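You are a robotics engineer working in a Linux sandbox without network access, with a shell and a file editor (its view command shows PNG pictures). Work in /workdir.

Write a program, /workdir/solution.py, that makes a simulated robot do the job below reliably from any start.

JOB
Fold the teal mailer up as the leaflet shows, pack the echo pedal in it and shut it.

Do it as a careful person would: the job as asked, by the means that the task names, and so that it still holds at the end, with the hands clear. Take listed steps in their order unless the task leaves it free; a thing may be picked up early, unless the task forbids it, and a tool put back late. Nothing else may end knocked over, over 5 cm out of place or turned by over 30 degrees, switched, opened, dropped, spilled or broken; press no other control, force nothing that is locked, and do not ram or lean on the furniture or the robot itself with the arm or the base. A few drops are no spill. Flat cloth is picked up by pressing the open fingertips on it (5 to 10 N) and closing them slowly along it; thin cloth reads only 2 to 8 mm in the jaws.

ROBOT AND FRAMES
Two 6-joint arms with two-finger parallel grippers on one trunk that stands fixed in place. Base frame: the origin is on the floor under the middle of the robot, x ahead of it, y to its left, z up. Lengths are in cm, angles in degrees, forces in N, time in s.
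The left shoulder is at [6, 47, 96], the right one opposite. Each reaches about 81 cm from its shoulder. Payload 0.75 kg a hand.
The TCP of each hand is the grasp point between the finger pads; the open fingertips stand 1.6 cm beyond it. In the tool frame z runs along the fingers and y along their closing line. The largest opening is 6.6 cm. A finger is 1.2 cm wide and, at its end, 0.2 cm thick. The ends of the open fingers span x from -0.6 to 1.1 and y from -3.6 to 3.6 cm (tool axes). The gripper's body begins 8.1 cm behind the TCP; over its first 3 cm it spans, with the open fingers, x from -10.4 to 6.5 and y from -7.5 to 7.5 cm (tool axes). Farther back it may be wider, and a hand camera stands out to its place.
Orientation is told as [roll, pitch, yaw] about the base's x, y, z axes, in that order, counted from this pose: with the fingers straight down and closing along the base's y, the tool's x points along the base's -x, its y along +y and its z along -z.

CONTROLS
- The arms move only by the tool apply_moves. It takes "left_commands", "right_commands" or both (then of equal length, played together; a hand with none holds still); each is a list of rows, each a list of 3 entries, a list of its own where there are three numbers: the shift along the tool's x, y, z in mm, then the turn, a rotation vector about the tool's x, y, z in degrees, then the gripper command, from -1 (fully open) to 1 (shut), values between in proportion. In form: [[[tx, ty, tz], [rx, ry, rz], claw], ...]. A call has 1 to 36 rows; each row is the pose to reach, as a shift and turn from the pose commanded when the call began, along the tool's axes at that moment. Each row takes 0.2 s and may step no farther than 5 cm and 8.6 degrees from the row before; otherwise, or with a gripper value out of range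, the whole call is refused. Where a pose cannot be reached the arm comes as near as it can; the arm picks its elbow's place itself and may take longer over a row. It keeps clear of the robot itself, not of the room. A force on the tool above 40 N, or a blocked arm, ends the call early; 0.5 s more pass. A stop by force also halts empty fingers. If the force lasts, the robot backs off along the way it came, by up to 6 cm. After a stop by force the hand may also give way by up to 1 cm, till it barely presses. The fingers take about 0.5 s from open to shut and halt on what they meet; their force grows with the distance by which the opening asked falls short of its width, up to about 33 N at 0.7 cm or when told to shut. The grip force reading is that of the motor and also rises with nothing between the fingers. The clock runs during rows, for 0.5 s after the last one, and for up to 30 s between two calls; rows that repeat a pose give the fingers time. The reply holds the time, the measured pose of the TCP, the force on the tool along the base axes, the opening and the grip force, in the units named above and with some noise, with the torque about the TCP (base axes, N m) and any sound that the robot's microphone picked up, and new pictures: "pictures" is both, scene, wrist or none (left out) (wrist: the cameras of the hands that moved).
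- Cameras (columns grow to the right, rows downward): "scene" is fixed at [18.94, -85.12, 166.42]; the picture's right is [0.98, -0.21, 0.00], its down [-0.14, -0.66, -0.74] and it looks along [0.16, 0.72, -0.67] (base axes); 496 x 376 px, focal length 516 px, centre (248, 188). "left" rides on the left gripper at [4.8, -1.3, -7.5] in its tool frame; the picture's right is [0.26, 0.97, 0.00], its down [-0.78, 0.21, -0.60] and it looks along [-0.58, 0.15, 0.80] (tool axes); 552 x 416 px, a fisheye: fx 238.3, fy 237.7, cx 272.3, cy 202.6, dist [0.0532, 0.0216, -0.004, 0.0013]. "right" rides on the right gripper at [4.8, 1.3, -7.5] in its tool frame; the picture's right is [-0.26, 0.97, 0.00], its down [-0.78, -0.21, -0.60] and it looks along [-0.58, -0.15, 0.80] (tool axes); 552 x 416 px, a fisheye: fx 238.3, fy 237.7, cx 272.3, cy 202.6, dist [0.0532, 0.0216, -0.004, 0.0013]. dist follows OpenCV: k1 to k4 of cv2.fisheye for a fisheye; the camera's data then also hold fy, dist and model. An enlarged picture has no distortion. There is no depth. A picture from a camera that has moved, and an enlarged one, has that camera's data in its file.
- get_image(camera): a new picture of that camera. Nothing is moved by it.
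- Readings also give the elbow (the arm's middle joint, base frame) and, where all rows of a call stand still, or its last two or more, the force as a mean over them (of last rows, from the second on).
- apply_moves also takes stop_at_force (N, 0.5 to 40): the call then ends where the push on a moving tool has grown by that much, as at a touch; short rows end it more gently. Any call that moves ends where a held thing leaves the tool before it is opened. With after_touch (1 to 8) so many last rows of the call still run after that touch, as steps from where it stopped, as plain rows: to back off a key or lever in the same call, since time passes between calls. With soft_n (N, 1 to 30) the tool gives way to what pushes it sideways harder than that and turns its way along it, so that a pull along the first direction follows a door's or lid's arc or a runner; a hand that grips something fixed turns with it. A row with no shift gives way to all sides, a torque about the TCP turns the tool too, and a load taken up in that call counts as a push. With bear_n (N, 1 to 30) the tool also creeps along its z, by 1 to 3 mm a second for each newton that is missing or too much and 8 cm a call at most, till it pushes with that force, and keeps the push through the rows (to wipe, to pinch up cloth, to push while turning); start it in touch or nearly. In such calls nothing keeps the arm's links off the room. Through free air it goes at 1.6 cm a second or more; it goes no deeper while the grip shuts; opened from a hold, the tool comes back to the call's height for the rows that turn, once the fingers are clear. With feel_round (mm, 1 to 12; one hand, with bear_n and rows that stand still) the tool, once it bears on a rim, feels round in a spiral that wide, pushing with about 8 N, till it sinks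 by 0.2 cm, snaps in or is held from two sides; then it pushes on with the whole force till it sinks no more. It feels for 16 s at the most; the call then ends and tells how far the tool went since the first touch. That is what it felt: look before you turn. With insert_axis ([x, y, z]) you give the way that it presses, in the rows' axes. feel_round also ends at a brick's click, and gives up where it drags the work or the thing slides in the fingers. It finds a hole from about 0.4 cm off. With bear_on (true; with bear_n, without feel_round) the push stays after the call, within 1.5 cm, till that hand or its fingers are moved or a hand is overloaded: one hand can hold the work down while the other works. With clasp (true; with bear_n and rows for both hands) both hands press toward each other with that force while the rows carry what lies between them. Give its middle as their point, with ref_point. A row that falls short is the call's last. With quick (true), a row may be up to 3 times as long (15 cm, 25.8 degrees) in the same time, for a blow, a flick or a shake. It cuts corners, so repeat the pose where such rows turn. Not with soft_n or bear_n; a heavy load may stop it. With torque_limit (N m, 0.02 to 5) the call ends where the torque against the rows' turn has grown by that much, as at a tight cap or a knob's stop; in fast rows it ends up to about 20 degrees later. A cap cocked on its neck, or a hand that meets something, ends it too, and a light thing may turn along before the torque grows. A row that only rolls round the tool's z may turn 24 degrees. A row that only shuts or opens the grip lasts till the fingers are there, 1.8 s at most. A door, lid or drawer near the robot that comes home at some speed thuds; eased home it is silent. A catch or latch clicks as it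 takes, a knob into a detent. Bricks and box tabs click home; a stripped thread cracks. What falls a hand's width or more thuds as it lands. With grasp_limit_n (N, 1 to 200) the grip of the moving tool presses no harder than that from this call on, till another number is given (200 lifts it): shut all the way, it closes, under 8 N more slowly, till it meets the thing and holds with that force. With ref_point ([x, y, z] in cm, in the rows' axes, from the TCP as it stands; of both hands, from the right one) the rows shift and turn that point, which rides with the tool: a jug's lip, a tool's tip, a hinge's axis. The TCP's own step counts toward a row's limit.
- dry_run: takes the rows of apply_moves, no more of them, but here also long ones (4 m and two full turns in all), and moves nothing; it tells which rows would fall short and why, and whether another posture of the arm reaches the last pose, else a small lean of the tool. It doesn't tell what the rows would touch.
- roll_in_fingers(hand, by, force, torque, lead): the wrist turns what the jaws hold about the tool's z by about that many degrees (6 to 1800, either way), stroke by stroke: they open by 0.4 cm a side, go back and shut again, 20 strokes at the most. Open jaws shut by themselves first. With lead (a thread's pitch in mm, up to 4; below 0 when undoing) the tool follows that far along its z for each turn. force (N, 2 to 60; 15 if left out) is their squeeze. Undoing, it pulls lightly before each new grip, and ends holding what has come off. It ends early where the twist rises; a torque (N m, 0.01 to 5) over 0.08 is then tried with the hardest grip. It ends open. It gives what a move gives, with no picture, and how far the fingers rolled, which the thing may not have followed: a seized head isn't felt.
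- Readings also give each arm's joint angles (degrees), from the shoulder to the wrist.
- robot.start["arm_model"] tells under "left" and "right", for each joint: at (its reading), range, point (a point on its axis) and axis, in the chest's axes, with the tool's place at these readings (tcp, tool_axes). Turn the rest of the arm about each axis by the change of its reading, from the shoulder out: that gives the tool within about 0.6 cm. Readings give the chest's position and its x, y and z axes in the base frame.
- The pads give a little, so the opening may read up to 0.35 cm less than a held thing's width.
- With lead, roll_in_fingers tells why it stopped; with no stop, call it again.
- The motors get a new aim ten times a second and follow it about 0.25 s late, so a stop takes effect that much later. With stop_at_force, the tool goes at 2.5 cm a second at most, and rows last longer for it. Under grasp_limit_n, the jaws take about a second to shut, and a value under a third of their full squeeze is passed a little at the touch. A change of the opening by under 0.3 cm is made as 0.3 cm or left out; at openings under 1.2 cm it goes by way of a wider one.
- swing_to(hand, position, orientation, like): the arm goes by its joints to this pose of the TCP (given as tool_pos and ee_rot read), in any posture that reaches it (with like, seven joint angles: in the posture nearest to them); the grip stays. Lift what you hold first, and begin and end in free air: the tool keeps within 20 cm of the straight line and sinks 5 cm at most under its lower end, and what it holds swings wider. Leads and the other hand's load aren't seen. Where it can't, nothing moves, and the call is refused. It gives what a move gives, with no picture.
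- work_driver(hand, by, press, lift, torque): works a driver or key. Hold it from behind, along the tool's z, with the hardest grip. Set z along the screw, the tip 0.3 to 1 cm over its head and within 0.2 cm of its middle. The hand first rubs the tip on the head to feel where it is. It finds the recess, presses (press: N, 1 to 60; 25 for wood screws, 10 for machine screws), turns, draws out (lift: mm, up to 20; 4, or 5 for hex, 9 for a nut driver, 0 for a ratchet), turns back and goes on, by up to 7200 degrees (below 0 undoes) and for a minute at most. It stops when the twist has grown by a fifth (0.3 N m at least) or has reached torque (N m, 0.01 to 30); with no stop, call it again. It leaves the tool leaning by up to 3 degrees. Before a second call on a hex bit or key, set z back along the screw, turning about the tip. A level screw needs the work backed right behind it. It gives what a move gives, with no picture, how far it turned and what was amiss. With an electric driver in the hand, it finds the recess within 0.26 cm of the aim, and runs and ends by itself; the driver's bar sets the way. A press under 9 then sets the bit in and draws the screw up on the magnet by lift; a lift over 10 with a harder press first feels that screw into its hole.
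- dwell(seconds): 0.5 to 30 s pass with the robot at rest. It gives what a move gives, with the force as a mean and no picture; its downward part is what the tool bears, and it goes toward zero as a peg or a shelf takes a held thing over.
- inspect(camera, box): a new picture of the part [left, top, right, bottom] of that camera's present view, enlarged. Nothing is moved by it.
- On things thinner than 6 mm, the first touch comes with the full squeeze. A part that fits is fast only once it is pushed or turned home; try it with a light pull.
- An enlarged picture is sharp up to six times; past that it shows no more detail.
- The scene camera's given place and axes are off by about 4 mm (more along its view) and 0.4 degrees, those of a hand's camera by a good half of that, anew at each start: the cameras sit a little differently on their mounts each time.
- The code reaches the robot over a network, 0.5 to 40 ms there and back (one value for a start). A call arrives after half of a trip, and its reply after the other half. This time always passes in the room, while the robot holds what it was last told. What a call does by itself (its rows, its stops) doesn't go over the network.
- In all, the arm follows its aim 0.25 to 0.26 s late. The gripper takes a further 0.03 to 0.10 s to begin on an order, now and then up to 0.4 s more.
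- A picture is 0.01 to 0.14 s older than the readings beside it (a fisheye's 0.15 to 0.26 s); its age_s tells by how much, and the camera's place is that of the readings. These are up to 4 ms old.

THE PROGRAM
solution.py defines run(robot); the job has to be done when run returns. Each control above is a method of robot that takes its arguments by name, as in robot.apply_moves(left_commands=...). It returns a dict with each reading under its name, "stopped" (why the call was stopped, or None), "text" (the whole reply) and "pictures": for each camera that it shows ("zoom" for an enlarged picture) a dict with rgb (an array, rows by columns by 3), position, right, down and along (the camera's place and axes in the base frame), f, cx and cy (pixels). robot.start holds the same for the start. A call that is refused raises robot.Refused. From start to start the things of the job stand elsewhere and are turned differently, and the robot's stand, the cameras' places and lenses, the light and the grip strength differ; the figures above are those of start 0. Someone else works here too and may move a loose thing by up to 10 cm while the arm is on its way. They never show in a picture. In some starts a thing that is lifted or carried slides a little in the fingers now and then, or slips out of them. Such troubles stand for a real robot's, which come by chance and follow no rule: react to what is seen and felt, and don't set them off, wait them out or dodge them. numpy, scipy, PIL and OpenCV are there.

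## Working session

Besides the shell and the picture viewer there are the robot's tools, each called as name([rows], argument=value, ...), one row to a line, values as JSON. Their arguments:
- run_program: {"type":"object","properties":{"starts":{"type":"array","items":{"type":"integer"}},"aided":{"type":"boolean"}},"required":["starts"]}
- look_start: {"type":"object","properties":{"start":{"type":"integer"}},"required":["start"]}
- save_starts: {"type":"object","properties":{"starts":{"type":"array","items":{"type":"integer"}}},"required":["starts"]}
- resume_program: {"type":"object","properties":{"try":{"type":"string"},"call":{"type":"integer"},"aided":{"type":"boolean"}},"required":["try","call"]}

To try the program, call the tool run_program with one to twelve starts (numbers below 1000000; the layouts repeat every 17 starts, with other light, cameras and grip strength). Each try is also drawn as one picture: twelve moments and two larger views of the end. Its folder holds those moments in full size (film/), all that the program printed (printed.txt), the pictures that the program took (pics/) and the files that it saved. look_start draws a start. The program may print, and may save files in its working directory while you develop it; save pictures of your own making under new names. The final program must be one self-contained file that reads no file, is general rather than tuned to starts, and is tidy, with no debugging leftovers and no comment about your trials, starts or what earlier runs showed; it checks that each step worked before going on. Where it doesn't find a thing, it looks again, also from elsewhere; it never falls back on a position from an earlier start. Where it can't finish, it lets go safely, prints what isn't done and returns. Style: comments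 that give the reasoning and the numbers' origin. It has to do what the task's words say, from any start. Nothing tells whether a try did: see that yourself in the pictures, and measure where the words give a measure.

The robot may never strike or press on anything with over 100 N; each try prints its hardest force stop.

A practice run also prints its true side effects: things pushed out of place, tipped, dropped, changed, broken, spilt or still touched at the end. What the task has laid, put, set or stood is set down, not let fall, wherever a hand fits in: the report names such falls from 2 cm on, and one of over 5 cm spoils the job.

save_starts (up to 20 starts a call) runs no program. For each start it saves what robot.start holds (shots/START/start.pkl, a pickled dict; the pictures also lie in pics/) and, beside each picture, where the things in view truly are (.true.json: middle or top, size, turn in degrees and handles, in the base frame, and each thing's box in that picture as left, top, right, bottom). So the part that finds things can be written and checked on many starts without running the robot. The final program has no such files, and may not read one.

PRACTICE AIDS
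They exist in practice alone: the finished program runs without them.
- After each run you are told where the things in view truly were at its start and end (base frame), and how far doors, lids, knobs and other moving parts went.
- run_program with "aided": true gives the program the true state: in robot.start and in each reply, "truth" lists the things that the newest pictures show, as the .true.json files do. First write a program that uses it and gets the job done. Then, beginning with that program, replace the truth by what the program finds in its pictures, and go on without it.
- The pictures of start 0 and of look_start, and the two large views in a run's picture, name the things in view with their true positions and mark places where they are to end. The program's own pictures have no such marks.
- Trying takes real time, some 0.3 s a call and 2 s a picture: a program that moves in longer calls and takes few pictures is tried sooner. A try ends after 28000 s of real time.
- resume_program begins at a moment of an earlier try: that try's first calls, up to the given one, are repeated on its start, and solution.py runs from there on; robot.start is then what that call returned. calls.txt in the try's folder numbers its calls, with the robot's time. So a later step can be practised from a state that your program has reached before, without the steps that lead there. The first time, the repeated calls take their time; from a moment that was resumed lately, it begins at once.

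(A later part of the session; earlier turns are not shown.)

```bash
cd /workdir && cat src/c_mailer.py src/d_see.py src/d_sef.py src/d_seg.py
```

```text
# ----------------------------------------------------------------------------- the mailer

CARD = 0.3   # thickness (cm)


class Panel:
    """A stiff piece of the blank: its outline when flat, and the crease by which it hangs on its parent."""

    def __init__(self, parent, outline, pivot, axis):
        self.parent, self.outline = parent, np.array(outline, float)
        self.pivot, self.axis = np.array([*pivot, CARD / 2]), np.array([*axis, 0.0])


def cutting_pattern():
    """The blank as measured on rectified pictures, in cm: u from the base's middle toward the lid, v to the left."""
    def mirrored(half, axis):
        other = np.array(half, float)[::-1]
        other[:, axis] *= -1
        return np.vstack([half, other])

    panels = {
        "base": Panel(None, mirrored([(-5.9, 9.83), (5.9, 9.83)], 1), (0, 0), (1, 0)),
        "front": Panel("base", mirrored([(-5.9, 9.55), (-11.38, 9.55), (-11.38, 1.0), (-10.7, 0.7), (-10.4, 0.1)], 1),
                       (-5.9, 0), (0, 1)),
        "back": Panel("base", mirrored([(5.9, 9.55), (11.39, 9.55)], 1), (5.9, 0), (0, -1)),
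        "lid": Panel("back", mirrored([(11.39, 8.75), (22.9, 8.75)], 1), (11.39, 0), (0, -1)),
        "flap": Panel("lid", mirrored([(22.88, 8.27), (25.6, 8.27), (26.44, 8.1), (27.15, 7.62), (27.63, 6.9),
                                       (27.8, 6.07)], 1), (22.88, 0), (0, -1))}
    ear = np.array([(6.2, 9.49), (6.2, 14.6), (6.6, 15.0), (9.6, 15.0), (10.98, 12.5), (11.2, 9.49)])
    wing = [(11.7, 8.7), (11.8, 9.45), (12.25, 10.25), (12.95, 11.0), (13.8, 11.66), (15.05, 12.52), (16.45, 13.33),
            (20.6, 13.33), (22.2, 8.7)]
    inner = mirrored([(5.62, 16.02), (5.35, 21.33), (4.2, 21.33), (4.05, 21.6), (2.15, 21.6), (2.0, 21.33)], 0)
    for hand, s in SIDE.items():
        for name, parent, outline, crease in (
                ("outer", "base", mirrored([(6.05, 9.83), (6.05, 15.34)], 0), 9.83),
                ("top", hand + " outer", mirrored([(5.65, 15.34), (5.62, 16.02)], 0), 15.34),
                ("inner", hand + " top", inner, 16.02),
                ("front ear", "front", ear * (-1, 1), 9.49),
                ("back ear", "back", ear, 9.49),
                ("wing", "lid", wing, 8.7)):
            panels[f"{hand} {name}"] = Panel(parent, np.array(outline) * (1, s), (0, s * crease), (s, 0))
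    return panels


PANELS = cutting_pattern()
NAMES = list(PANELS)
CREASES = NAMES[1:]


def ancestors(name):
    return [] if name == "base" else [name] + ancestors(PANELS[name].parent)


def edges(step=0.4):
    """Points along the flat blank's cut edges and creases: panel number, place, direction along, direction outward,
    and whether it is the crease on which that panel hangs."""
    found = []
    for k, panel in enumerate(PANELS.values()):
        for a, b in zip(panel.outline, np.roll(panel.outline, -1, 0)):
            t, count = unit(b - a), max(1, round(np.linalg.norm(b - a) / step))
            n = np.array([t[1], -t[0]])
            n = -n if inside(panel.outline, ((a + b) / 2 + 0.02 * n)[None])[0] else n
            points = a + (np.arange(count)[:, None] + 0.5) / count * (b - a)
            touching = {name: inside(other.outline, points + 0.08 * n) for name, other in PANELS.items()}
            crease = touching.get(panel.parent, np.zeros(count, bool))
            found += [(k, [*points[i], CARD / 2], [*t, 0], [*n, 0], crease[i])
                      for i in np.flatnonzero(crease | ~np.any(list(touching.values()), 0))]
    return map(np.array, zip(*found))


def pattern_map():
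    """The flat blank as a raster of panel numbers (-1 beside it and in the four slots), 60 cm square, 20 dots a cm."""
    raster = np.full((1200, 1200), -1, np.int16)
    slot = np.array([(1.95, 8.95), (4.3, 8.95), (4.3, 9.55), (1.95, 9.55)])
    shapes = [(k, panel.outline) for k, panel in enumerate(PANELS.values())]
    for k, outline in shapes + [(-1, slot * signs) for signs in itertools.product((1, -1), repeat=2)]:
        cv2.fillPoly(raster, [np.round(16 * ((outline + 30) * 20 - 0.5)).astype(np.int32)], k, shift=4)
    return raster


def panel_at(u, v):
    return PATTERN[tuple(np.clip((x + 30) * 20, 0, len(PATTERN) - 1).astype(np.intp) for x in (v, u))]


PATTERN = pattern_map()
EDGE_PANEL, EDGE_PLACE, EDGE_ALONG, EDGE_OUT, EDGE_CREASE = edges()
PARENT = np.array([NAMES.index(panel.parent or "base") for panel in PANELS.values()])
# MOVED_BY[panel, crease]: whether folding that crease moves that panel.
MOVED_BY = np.array([[crease in ancestors(name) for crease in CREASES] for name in NAMES])


class Mailer:
    """Where the mailer lies and how far each crease is folded (degrees, 0 flat, 90 as in the finished box)."""

    def __init__(self, place, heading, angles=None):
        self.place, self.heading = np.array(place, float), float(heading)
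        self.angles = dict(angles or dict.fromkeys(CREASES, 0.0))

    def folded(self, angles):
        return Mailer(self.place, self.heading, {**self.angles, **angles})

    def rolled(self, hand):
        """Whether that side wall stands upright with its inner wall turned down."""
        outer, top, inner = (self.angles[f"{hand} {part}"] for part in ("outer", "top", "inner"))
        return outer > 80 and top + inner > 160

    @property
    def axes(self):
        return rot((0, 0, self.heading))

    def world(self, point):
        return self.place + np.asarray(point, float) @ self.axes.T

    def local(self, point):
        return (np.asarray(point, float) - self.place) @ self.axes

    def frames(self):
        """For each panel, the turn and shift that take it from the flat pattern to the base frame."""
        frames = {"base": (self.axes, self.place)}
        for name in CREASES:
            panel = PANELS[name]
            turn, shift = frames[panel.parent]
            fold = rot(panel.axis * self.angles[name])
            frames[name] = turn @ fold, shift + turn @ (panel.pivot - fold @ panel.pivot)
        return frames

    def point(self, name, flat):
        """Where a point (u, v, height over the table) of the flat panel now is."""
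        turn, shift = self.frames()[name]
        return shift + turn @ np.array(flat, float)


# ----------------------------------------------------------------------------- seeing

def sample(image, pixels):
    """The image's values at these pixels; NaN off the picture."""
    pixels = np.asarray(pixels, np.float32)
    flat = pixels.reshape(-1, 2)
    flat = np.vstack([flat, np.zeros((-len(flat) % 512 or 512, 2), np.float32)]).reshape(-1, 512, 2)
    values = cv2.remap(image, flat, None, cv2.INTER_LINEAR, borderMode=cv2.BORDER_CONSTANT, borderValue=[np.nan] * 4)
    return values.reshape(-1, *image.shape[2:])[:pixels.size // 2].reshape(pixels.shape[:-1] + image.shape[2:])


class View:
    """A picture, and the place and axes (right, down, along) of its camera once the known errors are taken out."""

    def __init__(self, picture, arm=None, scene_error=None):
        self.lens = {key: picture.get(key) for key in ("f", "fy", "cx", "cy", "dist", "model")}
        self.told = np.array(picture["position"]), np.column_stack([picture[k] for k in ("right", "down", "along")])
        self.arm, self.scene_error = arm, scene_error
        if arm:
            self.joints, self.tool = arm.joints.copy(), arm.axes.copy()
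        self.jitter = np.zeros(6)   # what is left for this picture alone: shift and turn in the base frame
        self.rgb = cv2.GaussianBlur(picture["rgb"].astype(np.float32), (0, 0), 0.7)
        self.bright = self.rgb.mean(-1)
        # Green minus red is strongly positive on the card and negative on wood, floor and pedal, in any light.
        self.teal = self.rgb[..., 1] - self.rgb[..., 0]
        tint = self.teal / (self.bright + 15)
        self.yellow = (self.rgb[..., :2].min(-1) - self.rgb[..., 2]) / (self.bright + 15) > 0.36
        self.card, self.bare = tint > 0.22, (tint < 0.08) & (self.bright > 65) & ~self.yellow
        # A cut edge is tan: between two teal faces it shows as a thin line that is less teal than both.
        around = cv2.morphologyEx(tint, cv2.MORPH_CLOSE, cv2.getStructuringElement(cv2.MORPH_ELLIPSE, (9, 9)))
        self.line = (around > 0.22) & (tint < 0.6 * around)
        self.card &= ~self.line
        self.update()

    def update(self):
        p, axes = self.told
        if self.arm:
            turn, shift = self.arm.correction(self.joints)
            p = turn @ (p + self.tool @ self.arm.mount[:3]) + shift
            axes = turn @ rot(self.tool @ self.arm.mount[3:]) @ axes
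        else:
            p, axes = p + self.scene_error[:3], rot(self.scene_error[3:]) @ axes
        self.place, self.axes = p + self.jitter[:3], rot(self.jitter[3:]) @ axes

    def project(self, points):
        x, y, z = np.moveaxis((np.asarray(points, float) - self.place) @ self.axes, -1, 0)
        lens = self.lens
        if lens["model"] == "fisheye":
            r = np.hypot(x, y) + 1e-9
            t = np.arctan2(r, z)
            scale = t * (1 + sum(k * t ** (2 * i + 2) for i, k in enumerate(lens["dist"]))) / r
            scale = np.where(t < 1.2, scale, 1e4 / r)   # the lens's circle ends at about 70 degrees
            return np.stack([lens["cx"] + lens["f"] * scale * x, lens["cy"] + lens["fy"] * scale * y], -1)
        z = np.maximum(z, 1e-3)
        return np.stack([lens["cx"] + lens["f"] * x / z, lens["cy"] + lens["f"] * y / z], -1)

    def rays(self, pixels):
        lens = self.lens
        flat = (pixels - (lens["cx"], lens["cy"])) / (lens["f"], lens["fy"] or lens["f"])
        r = np.linalg.norm(flat, axis=1, keepdims=True) + 1e-9
        t = np.arctan(r)
        if lens["model"] == "fisheye":
            for _ in range(12):
                t = r / (1 + sum(k * t ** (2 * i + 2) for i, k in enumerate(lens["dist"])))
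        return np.hstack([np.sin(t) * flat / r, np.cos(t)]) @ self.axes.T


def table_grid(height, step):
    xs, ys = np.arange(0, 90, step), np.arange(-60, 60, step)
    return np.stack([*np.meshgrid(xs, ys), np.full((len(ys), len(xs)), height)], -1)


def find_blank(views, height, step=0.75):
    """Rough place of the flat blank: its outline is slid and turned over a map of the table's teal and bare spots."""
    grid = table_grid(height, step)
    votes = 0
    for view in views:
        pixels = view.project(grid)
        bright = np.nan_to_num(sample(view.bright, pixels))
        tint = np.nan_to_num(sample(view.teal, pixels)) / (bright + 15)
        votes = votes + np.where(tint > 0.25, 1.0, np.where((tint < -0.05) & (bright > 70), -1.0, 0.0))
    votes = np.clip(votes, -1, 1).astype(np.float32)
    half, best = int(30 / step), (0, None)
    for heading in range(-180, 180, 3):
        shape = np.zeros((2 * half + 1, 2 * half + 1), np.float32)
        for panel in PANELS.values():
            corners = half + panel.outline @ rot((0, 0, heading))[:2, :2].T / step
            cv2.fillPoly(shape, [np.round(16 * corners).astype(np.int32)], 1.0, shift=4)
        rim = cv2.dilate(shape, np.ones((7, 7), np.uint8)) - shape
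        score = cv2.filter2D(votes, -1, shape - rim, borderType=cv2.BORDER_CONSTANT) / (shape.sum() + rim.sum())
        if score.max() > best[0]:
            best = score.max(), Mailer(grid[np.unravel_index(score.argmax(), score.shape)], heading)
    return best[1] if best[0] > 0.35 else None


class Outline:
    """The mailer's cut edges and folds as one view should see them."""

    def __init__(self, view, mailer):
        frames = mailer.frames()
        turns, shifts = (np.array([frames[name][k] for name in NAMES]) for k in (0, 1))
        turn, normal, parent = turns[EDGE_PANEL], turns[EDGE_PANEL, :, 2], turns[PARENT[EDGE_PANEL], :, 2]
        middle = shifts[EDGE_PANEL] + np.einsum("nij,nj->ni", turn, EDGE_PLACE)
        along, out = (np.einsum("nij,nj->ni", turn, d) for d in (EDGE_ALONG, EDGE_OUT))
        to_camera = unit(view.place - middle)
        facing, parent_facing = (normal * to_camera).sum(1), (parent * to_camera).sum(1)
        # What shows of a cut edge is the rim of the face that is turned to the camera; of a fold, its hollow or its back.
        hollow = np.where((facing > 0) & (parent_facing > 0), 1.0, -1.0)[:, None]
        self.points = middle + CARD / 2 * np.where(EDGE_CREASE[:, None], hollow * unit(normal + parent),
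                                                   np.sign(facing)[:, None] * normal)
        self.pixels = view.project(self.points)
        across = unit(view.project(self.points + 0.05 * along) - self.pixels)[:, ::-1] * (1, -1)
        outward = np.where(EDGE_CREASE[:, None], -(normal + parent), out)
        sign = np.sign(((view.project(self.points + 0.05 * outward) - self.pixels) * across).sum(1))
        self.normals = across * sign[:, None]
        # Pixels that each point moves along its normal for a centimetre along x, y and z.
        self.gain = np.stack([((view.project(self.points + 0.01 * d) - self.pixels) * self.normals).sum(1) / 0.01
                              for d in np.eye(3)], 1)
        height, width = view.teal.shape
        self.seen = (self.pixels > 3).all(1) & (self.pixels < (width - 4, height - 4)).all(1)
        self.seen &= ~hidden(turns, shifts, view.place, self.points + 0.35 * to_camera)
        # An edge stands against the background only if nothing of the mailer lies just beyond it.
        beyond = self.points + 0.6 * unit(self.gain)
        self.free = ~hidden(turns, shifts, view.place, view.place + 3 * (beyond - view.place))
        self.seen &= np.where(EDGE_CREASE, (normal * parent).sum(1) < cos(30), abs(facing) > 0.05)
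        pivots = np.array([frames[name][1] + frames[name][0] @ PANELS[name].pivot for name in CREASES])
        axes = np.array([frames[name][0] @ PANELS[name].axis for name in CREASES])
        swing = np.radians(np.cross(axes, self.points[:, None] - pivots)) * MOVED_BY[EDGE_PANEL][..., None]
        spin = np.radians(np.cross(UP, self.points - mailer.place))
        self.by_mailer = np.column_stack([self.gain, (self.gain * spin).sum(1), (self.gain[:, None] * swing).sum(2)])
        self.by_camera = -np.column_stack([self.gain, np.radians(np.cross(self.points - view.place, self.gain))])


def hidden(turns, shifts, eye, points):
    """Which of the points lie behind a panel, seen from the eye."""
    a, b = (eye - shifts)[:, None] @ turns, (points - shifts[:, None]) @ turns
    f = (np.where(a[..., 2] > CARD / 2, CARD, 0.0) - a[..., 2]) / (b[..., 2] - a[..., 2] + 1e-12)
    u, v, _ = np.moveaxis(a + f[..., None] * (b - a), -1, 0)
    return ((f > 0) & (f < 1) & (panel_at(u, v) == np.arange(len(NAMES))[:, None])).any(0)


def match_edges(view, outline, reach):
    """For the outline's points: how many pixels outward the picture's edge lies, and which points found one."""
    index = np.flatnonzero(outline.seen)
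    steps = np.arange(-reach - 4, reach + 4.1, 0.5)
    rgb = sample(view.rgb, outline.pixels[index, None] + steps[:, None] * outline.normals[index, None])
    teal, bright = rgb[..., 1] - rgb[..., 0], rgb.mean(-1)
    card = teal / (bright + 15) > 0.18
    # Table, leaflet and cut edges are all redder than the card; a fold between two faces is a step in shade.
    change = rgb[:, 10:-6] - rgb[:, 6:-10]
    shade = (EDGE_CREASE & ~outline.free)[index, None]
    strength = np.nan_to_num(np.where(shade, abs(change[..., 1:].sum(-1)), change[..., 0] - 0.5 * change[..., 1]))
    fits = card[:, 2:-14] & np.where(shade, card[:, 16:], ~outline.free[index, None] | (~card[:, 16:] & (bright[:, 16:] > 60)))
    score = np.where(fits, strength, 0) * np.exp(-0.5 * (steps[8:-8] / reach) ** 2)
    best, around = score.argmax(1), np.arange(-4, 5)
    near = np.take_along_axis(strength, np.clip(best[:, None] + around, 0, strength.shape[1] - 1), 1)
    weight = np.maximum(near - 0.5 * near[:, 4:5], 0)
    offset = steps[8:-8][best] + 0.5 * (weight * around).sum(1) / (weight.sum(1) + 1e-9)
    found = score.max(1, initial=0) > 10
    # Where an arm's dark body covers the spot or lies behind it, no edge was to be expected.
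    clear = (card | (bright > 60))[:, len(steps) // 2 + np.array([-8, 8])].all(1)
    return index[found], offset[found], (found | clear).sum()


# How far the calibration's parts may be off (cm and degrees), from the robot's description.
OFFSET_SPREAD = np.array([1.0, 1.0, 1.0, 2.5, 2.0, 2.5])
MOUNT_SPREAD = np.array([0.25] * 3 + [0.25] * 3)
SCENE_SPREAD = np.array([0.6] * 3 + [0.4] * 3)
JITTER_SPREAD = np.array([0.05] * 3 + [0.1] * 3)


def fit(views, mailer, spread, reaches, calibrate=False):
    """Move the mailer's model onto its edges in the views (robust Gauss-Newton). Returns it and the share that fits.

    spread: how far x, y, table height, heading and each crease may be from the given mailer.
    With calibrate, the arms' joint offsets and the cameras' errors are fitted too.
    """
    state = np.array([*mailer.place, mailer.heading, *mailer.angles.values()])
    blocks = [(state, state.copy(), np.maximum(spread, 1e-4))]
    if calibrate:
        for view in views:
            parts = ([(view.arm.offset, OFFSET_SPREAD), (view.arm.mount, MOUNT_SPREAD)] if view.arm
                     else [(view.scene_error, SCENE_SPREAD)])
            blocks += [(value, np.zeros(6), sigma) for value, sigma in parts if not any(value is b[0] for b in blocks)]
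    blocks += [(view.jitter, np.zeros(6), JITTER_SPREAD * (1 if view.arm else 0.3)) for view in views]
    starts = np.cumsum([0] + [len(block[0]) for block in blocks])
    column = {id(block[0]): slice(a, b) for block, a, b in zip(blocks, starts, starts[1:])}
    stiffness = np.concatenate([block[2] for block in blocks]) ** -2.0
    for reach in reaches:
        rows, offsets, sought = [], [], []
        for view in views:
            outline = Outline(view, mailer)
            index, offset, count = match_edges(view, outline, reach)
            sought.append(count)
            row, by_camera = np.zeros((len(index), starts[-1])), outline.by_camera[index]
            row[:, column[id(state)]], row[:, column[id(view.jitter)]] = outline.by_mailer[index], by_camera
            if calibrate and view.arm:
                row[:, column[id(view.arm.offset)]] = by_camera @ view.arm.jacobian(view.joints + view.arm.offset, view.place)
                row[:, column[id(view.arm.mount)]] = by_camera @ np.kron(np.eye(2), view.tool)
            elif calibrate:
                row[:, column[id(view.scene_error)]] = by_camera
            rows.append(row)
            offsets.append(offset)
        owner = np.repeat(range(len(views)), [len(offset) for offset in offsets])
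        rows, offsets = np.vstack(rows), np.concatenate(offsets)
        pull = stiffness * np.concatenate([mean - value for value, mean, _ in blocks])
        noise, step = max(0.7, reach / 5), np.zeros(starts[-1])
        for k in range(6):
            weight = noise ** -2 / (1 + ((offsets - rows @ step) / (noise * (3 if k < 2 else 1))) ** 2)
            information = rows.T @ (rows * weight[:, None]) + np.diag(stiffness)
            step = np.linalg.solve(information, rows.T @ (weight * offsets) + pull)
        for value, _, _ in blocks:
            value += step[column[id(value)]]
        for view in views:
            view.update()
        mailer = Mailer(state[:3], state[3], zip(CREASES, state[4:]))
    return mailer, np.bincount(owner, abs(offsets - rows @ step) < 1.5, len(views)), np.array(sought)



MISMATCH = np.array([[0, 1.5, 1], [0.4, 0, 0.1], [1, 0.3, 0]])
UNEVEN = 0.3


class Comparison:
    """How badly a guess at the mailer explains the pictures' pixels.

    Teal has to lie within its outline and the bright table outside, and each face has to show one shade.
    Dark pixels (arms, floor) and yellow ones (the pedal) tell nothing.
    """

    def __init__(self, views, gap=6):
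        parts = []
        for number, view in enumerate(views):
            card = view.card.astype(np.float32)
            picked = np.zeros(card.shape, bool)
            picked[::gap, ::gap] = cv2.blur(card, (61, 61))[::gap, ::gap] > 0.02
            border = abs(cv2.blur(card, (5, 5)) - 0.5) < 0.45
            picked[::gap // 2, ::gap // 2] |= border[::gap // 2, ::gap // 2]
            pedal = cv2.dilate(cv2.morphologyEx(view.yellow.astype(np.uint8), cv2.MORPH_CLOSE, np.ones((21, 21))), np.ones((7, 7)))
            rows, columns = np.nonzero(picked & (view.card | view.bare | view.line) & (pedal == 0))
            kind = np.where(view.card, 0, np.where(view.line, 1, 2))[rows, columns]
            parts.append((np.full(len(rows), number), view.rays(np.column_stack([columns, rows])), kind,
                          np.log(view.rgb[rows, columns, 1:] + 8)))
        self.view, rays, self.kind, self.shade = (np.concatenate(part) for part in zip(*parts))
        self.rays, self.eyes = rays.T.astype(np.float32), np.array([view.place for view in views])
        self.known = {}

    def meet(self, k, turn, shift):
        """How far along each ray it meets panel k (or infinity), and whether at a cut edge."""
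        key = k, turn.tobytes(), shift.tobytes()
            if len(self.known) > 300:
                self.known.clear()
            eye = ((self.eyes - shift) @ turn).T.astype(np.float32)[:, self.view]
            ray = turn.T.astype(np.float32) @ self.rays
            faces = (np.float32([[0], [CARD]]) - eye[2]) / (ray[2] + 1e-9)
            near, far = faces.min(0), faces.max(0)
            outline = PANELS[NAMES[k]].outline.astype(np.float32)
            size, middle = np.ptp(outline, axis=0)[:, None], (outline.min(0) + outline.max(0))[:, None] / 2
            closest = ((middle - eye[:2]) * ray[:2] / size ** 2).sum(0) / (((ray[:2] / size) ** 2).sum(0) + 1e-9)
            depths = np.array([near, np.clip(closest, near, far), far])
            depths[(panel_at(*eye[:2, None] + depths * ray[:2, None]) != k) | (depths < 0)] = np.inf
            self.known[key] = depths.min(0), depths[0] == np.inf

    def __call__(self, mailer):
        frames = mailer.frames()
        depths, edges = map(np.array, zip(*(self.meet(k, *frames[name]) for k, name in enumerate(NAMES))))
        first, each = depths.argmin(0), np.arange(len(self.kind))
        drawn = np.where(depths[first, each] == np.inf, 2, edges[first, each])
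        both = (drawn == 0) & (self.kind == 0)
        face, shade = first[both] + len(NAMES) * self.view[both], self.shade[both]
        mean = np.column_stack([np.bincount(face, channel) for channel in shade.T]) / (np.bincount(face)[:, None] + 1e-9)
        uneven = np.minimum(abs(shade - mean[face]).sum(1), 0.7).sum()
        return (MISMATCH[drawn, self.kind].sum() + UNEVEN * uneven) / max((self.kind == 0).sum(), 1)


def slide(compare, mailer, steps):
    """Walk the mailer's place and heading downhill, by ever smaller steps (cm; a turn moves its corners as far)."""
    best = compare(mailer)
    for step in steps:
        moved = True
        while moved:
            moved = False
            for way in np.vstack([np.eye(3), -np.eye(3)]) * step:
                guess = Mailer(mailer.place + (*way[:2], 0), mailer.heading + 4 * way[2], mailer.angles)
                cost = compare(guess)
                if cost < best:
                    mailer, best, moved = guess, cost, True
    return mailer


def bend(compare, mailer, expected, options):
    """The best of these sets of crease angles. What the pictures hardly tell stays as it was expected."""
    def cost(guess):
        return compare(guess) + 0.003 * sum(min(abs(guess.angles[n] - expected.angles[n]) / 20, 1) for n in CREASES)
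    best = min([mailer] + [mailer.folded(angles) for angles in options], key=cost)
    return best if max(abs(best.angles[n] - mailer.angles[n]) for n in CREASES) > 11 else mailer


def shapes(mailer, name):
    """The angles at which a crease may rest; a side wall's three creases are tried together."""
    hand, _, part = name.partition(" ")
    if part == "outer":
        return [{name: a, hand + " top": b / 2, hand + " inner": b / 2} for a in range(0, 91, 15) for b in range(0, 181, 30)]
    if part in ("top", "inner") or "ear" in part and mailer.rolled(hand):
        return []
    most = {"lid": 182 - mailer.angles["back"], "front": 92, "back": 92, "flap": 100}.get(name, 120)
    return [{name: a} for a in np.arange(most, -5, -7.5)]


def freedom(mailer):
    """How far place, height, heading and each crease may be from a fair guess (cm and degrees)."""
    def spread(name):
        hand, _, part = name.partition(" ")
        if part and part != "wing" and mailer.rolled(hand):
            return 0.5
        return 2.0 if abs(mailer.angles[name]) < 3 else 6.0
    return np.array([1.0, 1.0, 0.0, 4.0] + [spread(name) for name in CREASES])


def estimate(views, expected, before):
    """The mailer as the views show it after a step that may or may not have worked, and the share of its edges that fit."""
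    compare = Comparison(views)
    mailer = min((slide(compare, expected.folded(m.angles), (2, 1, 0.5)) for m in (expected, before)), key=compare)
    for _ in range(3):
        mailer, found, sought = fit(views, mailer, freedom(mailer), (10, 6, 4, 3))
        last = mailer
        for name in CREASES:
            mailer = bend(compare, mailer, expected, shapes(mailer, name))
        if mailer is last:
            break
        mailer = slide(compare, mailer, (0.5,))
    near = [view.arm is not None for view in views]
    return mailer, found[near].sum() / max(sought[near].sum(), 1)


PEDAL = np.array([3.8, 9.2, 3.0])   # its yellow body, measured on the pictures (cm); the knobs stand 1.3 cm higher


def pedal_points(place, heading):
    """Points along the long edges of the pedal's body."""
    return np.array(list(itertools.product((-0.5, 0.5), np.linspace(-0.5, 0.5, 5), (0, 1)))) * PEDAL @ rot((0, 0, heading)).T + place


def yellow_pixels(view, height):
    """The yellow pixels over the table, where their rays meet the pedal's middle height, and each one's size there (cm)."""
    pixels = np.argwhere(cv2.morphologyEx(view.yellow.astype(np.uint8), cv2.MORPH_OPEN, np.ones((3, 3))))[:, ::-1]
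    rays = view.rays(pixels)
    distance = (height + PEDAL[2] / 2 - view.place[2]) / np.minimum(rays[:, 2], -0.01)
    places = view.place + distance[:, None] * rays
    keep = (abs(places[:, :2] - (50, 0)) < (30, 45)).all(1) & (rays[:, 2] < -0.35)
    return pixels[keep], places[keep], distance[keep] / view.lens["f"]


def find_pedal(views, height, known=None):
    """The pedal's place and heading, or None: its body is fitted round the yellow pixels, as far as they reach all round.

    A partly hidden pedal fits in many ways, so a known place is kept as long as no yellow lies beyond it.
    """
    ways = np.array([cos(np.arange(0, 360, 15)), sin(np.arange(0, 360, 15))])
    seen = [yellow_pixels(view, height) for view in views]
    places = np.vstack([places for _, places, _ in seen])
    if not len(places):
        return None
    middle, reaches = np.median(places, 0), []
    for view, (pixels, places, size) in zip(views, seen):
        near = np.linalg.norm(places - middle, axis=1) < 10
        if (size[near] ** 2).sum() > 8:   # a smaller patch (square cm) tells too little of where the rest is
            reaches.append((view, (pixels[near] @ ways).max(0), size[near].mean()))

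    def misfit(state):
        points = pedal_points((*state[:2], height), state[2])
        over = np.concatenate([((view.project(points) @ ways).max(0) - reach) * size for view, reach, size in reaches])
        # The body may well reach beyond the yellow, where something hides it; the yellow can't reach beyond the body.
        return np.where(over > 0, 0.5 * np.tanh(over / 0.5), over)
    if not reaches:
        return None
    if known and misfit((*known[0][:2], known[1])).min() > -1.0:
        return known
    best = min((least_squares(misfit, (*middle[:2], heading), x_scale=(1, 1, 10)) for heading in range(0, 180, 30)),
               key=lambda result: result.cost)
    return np.array([*best.x[:2], height]), best.x[2]
```

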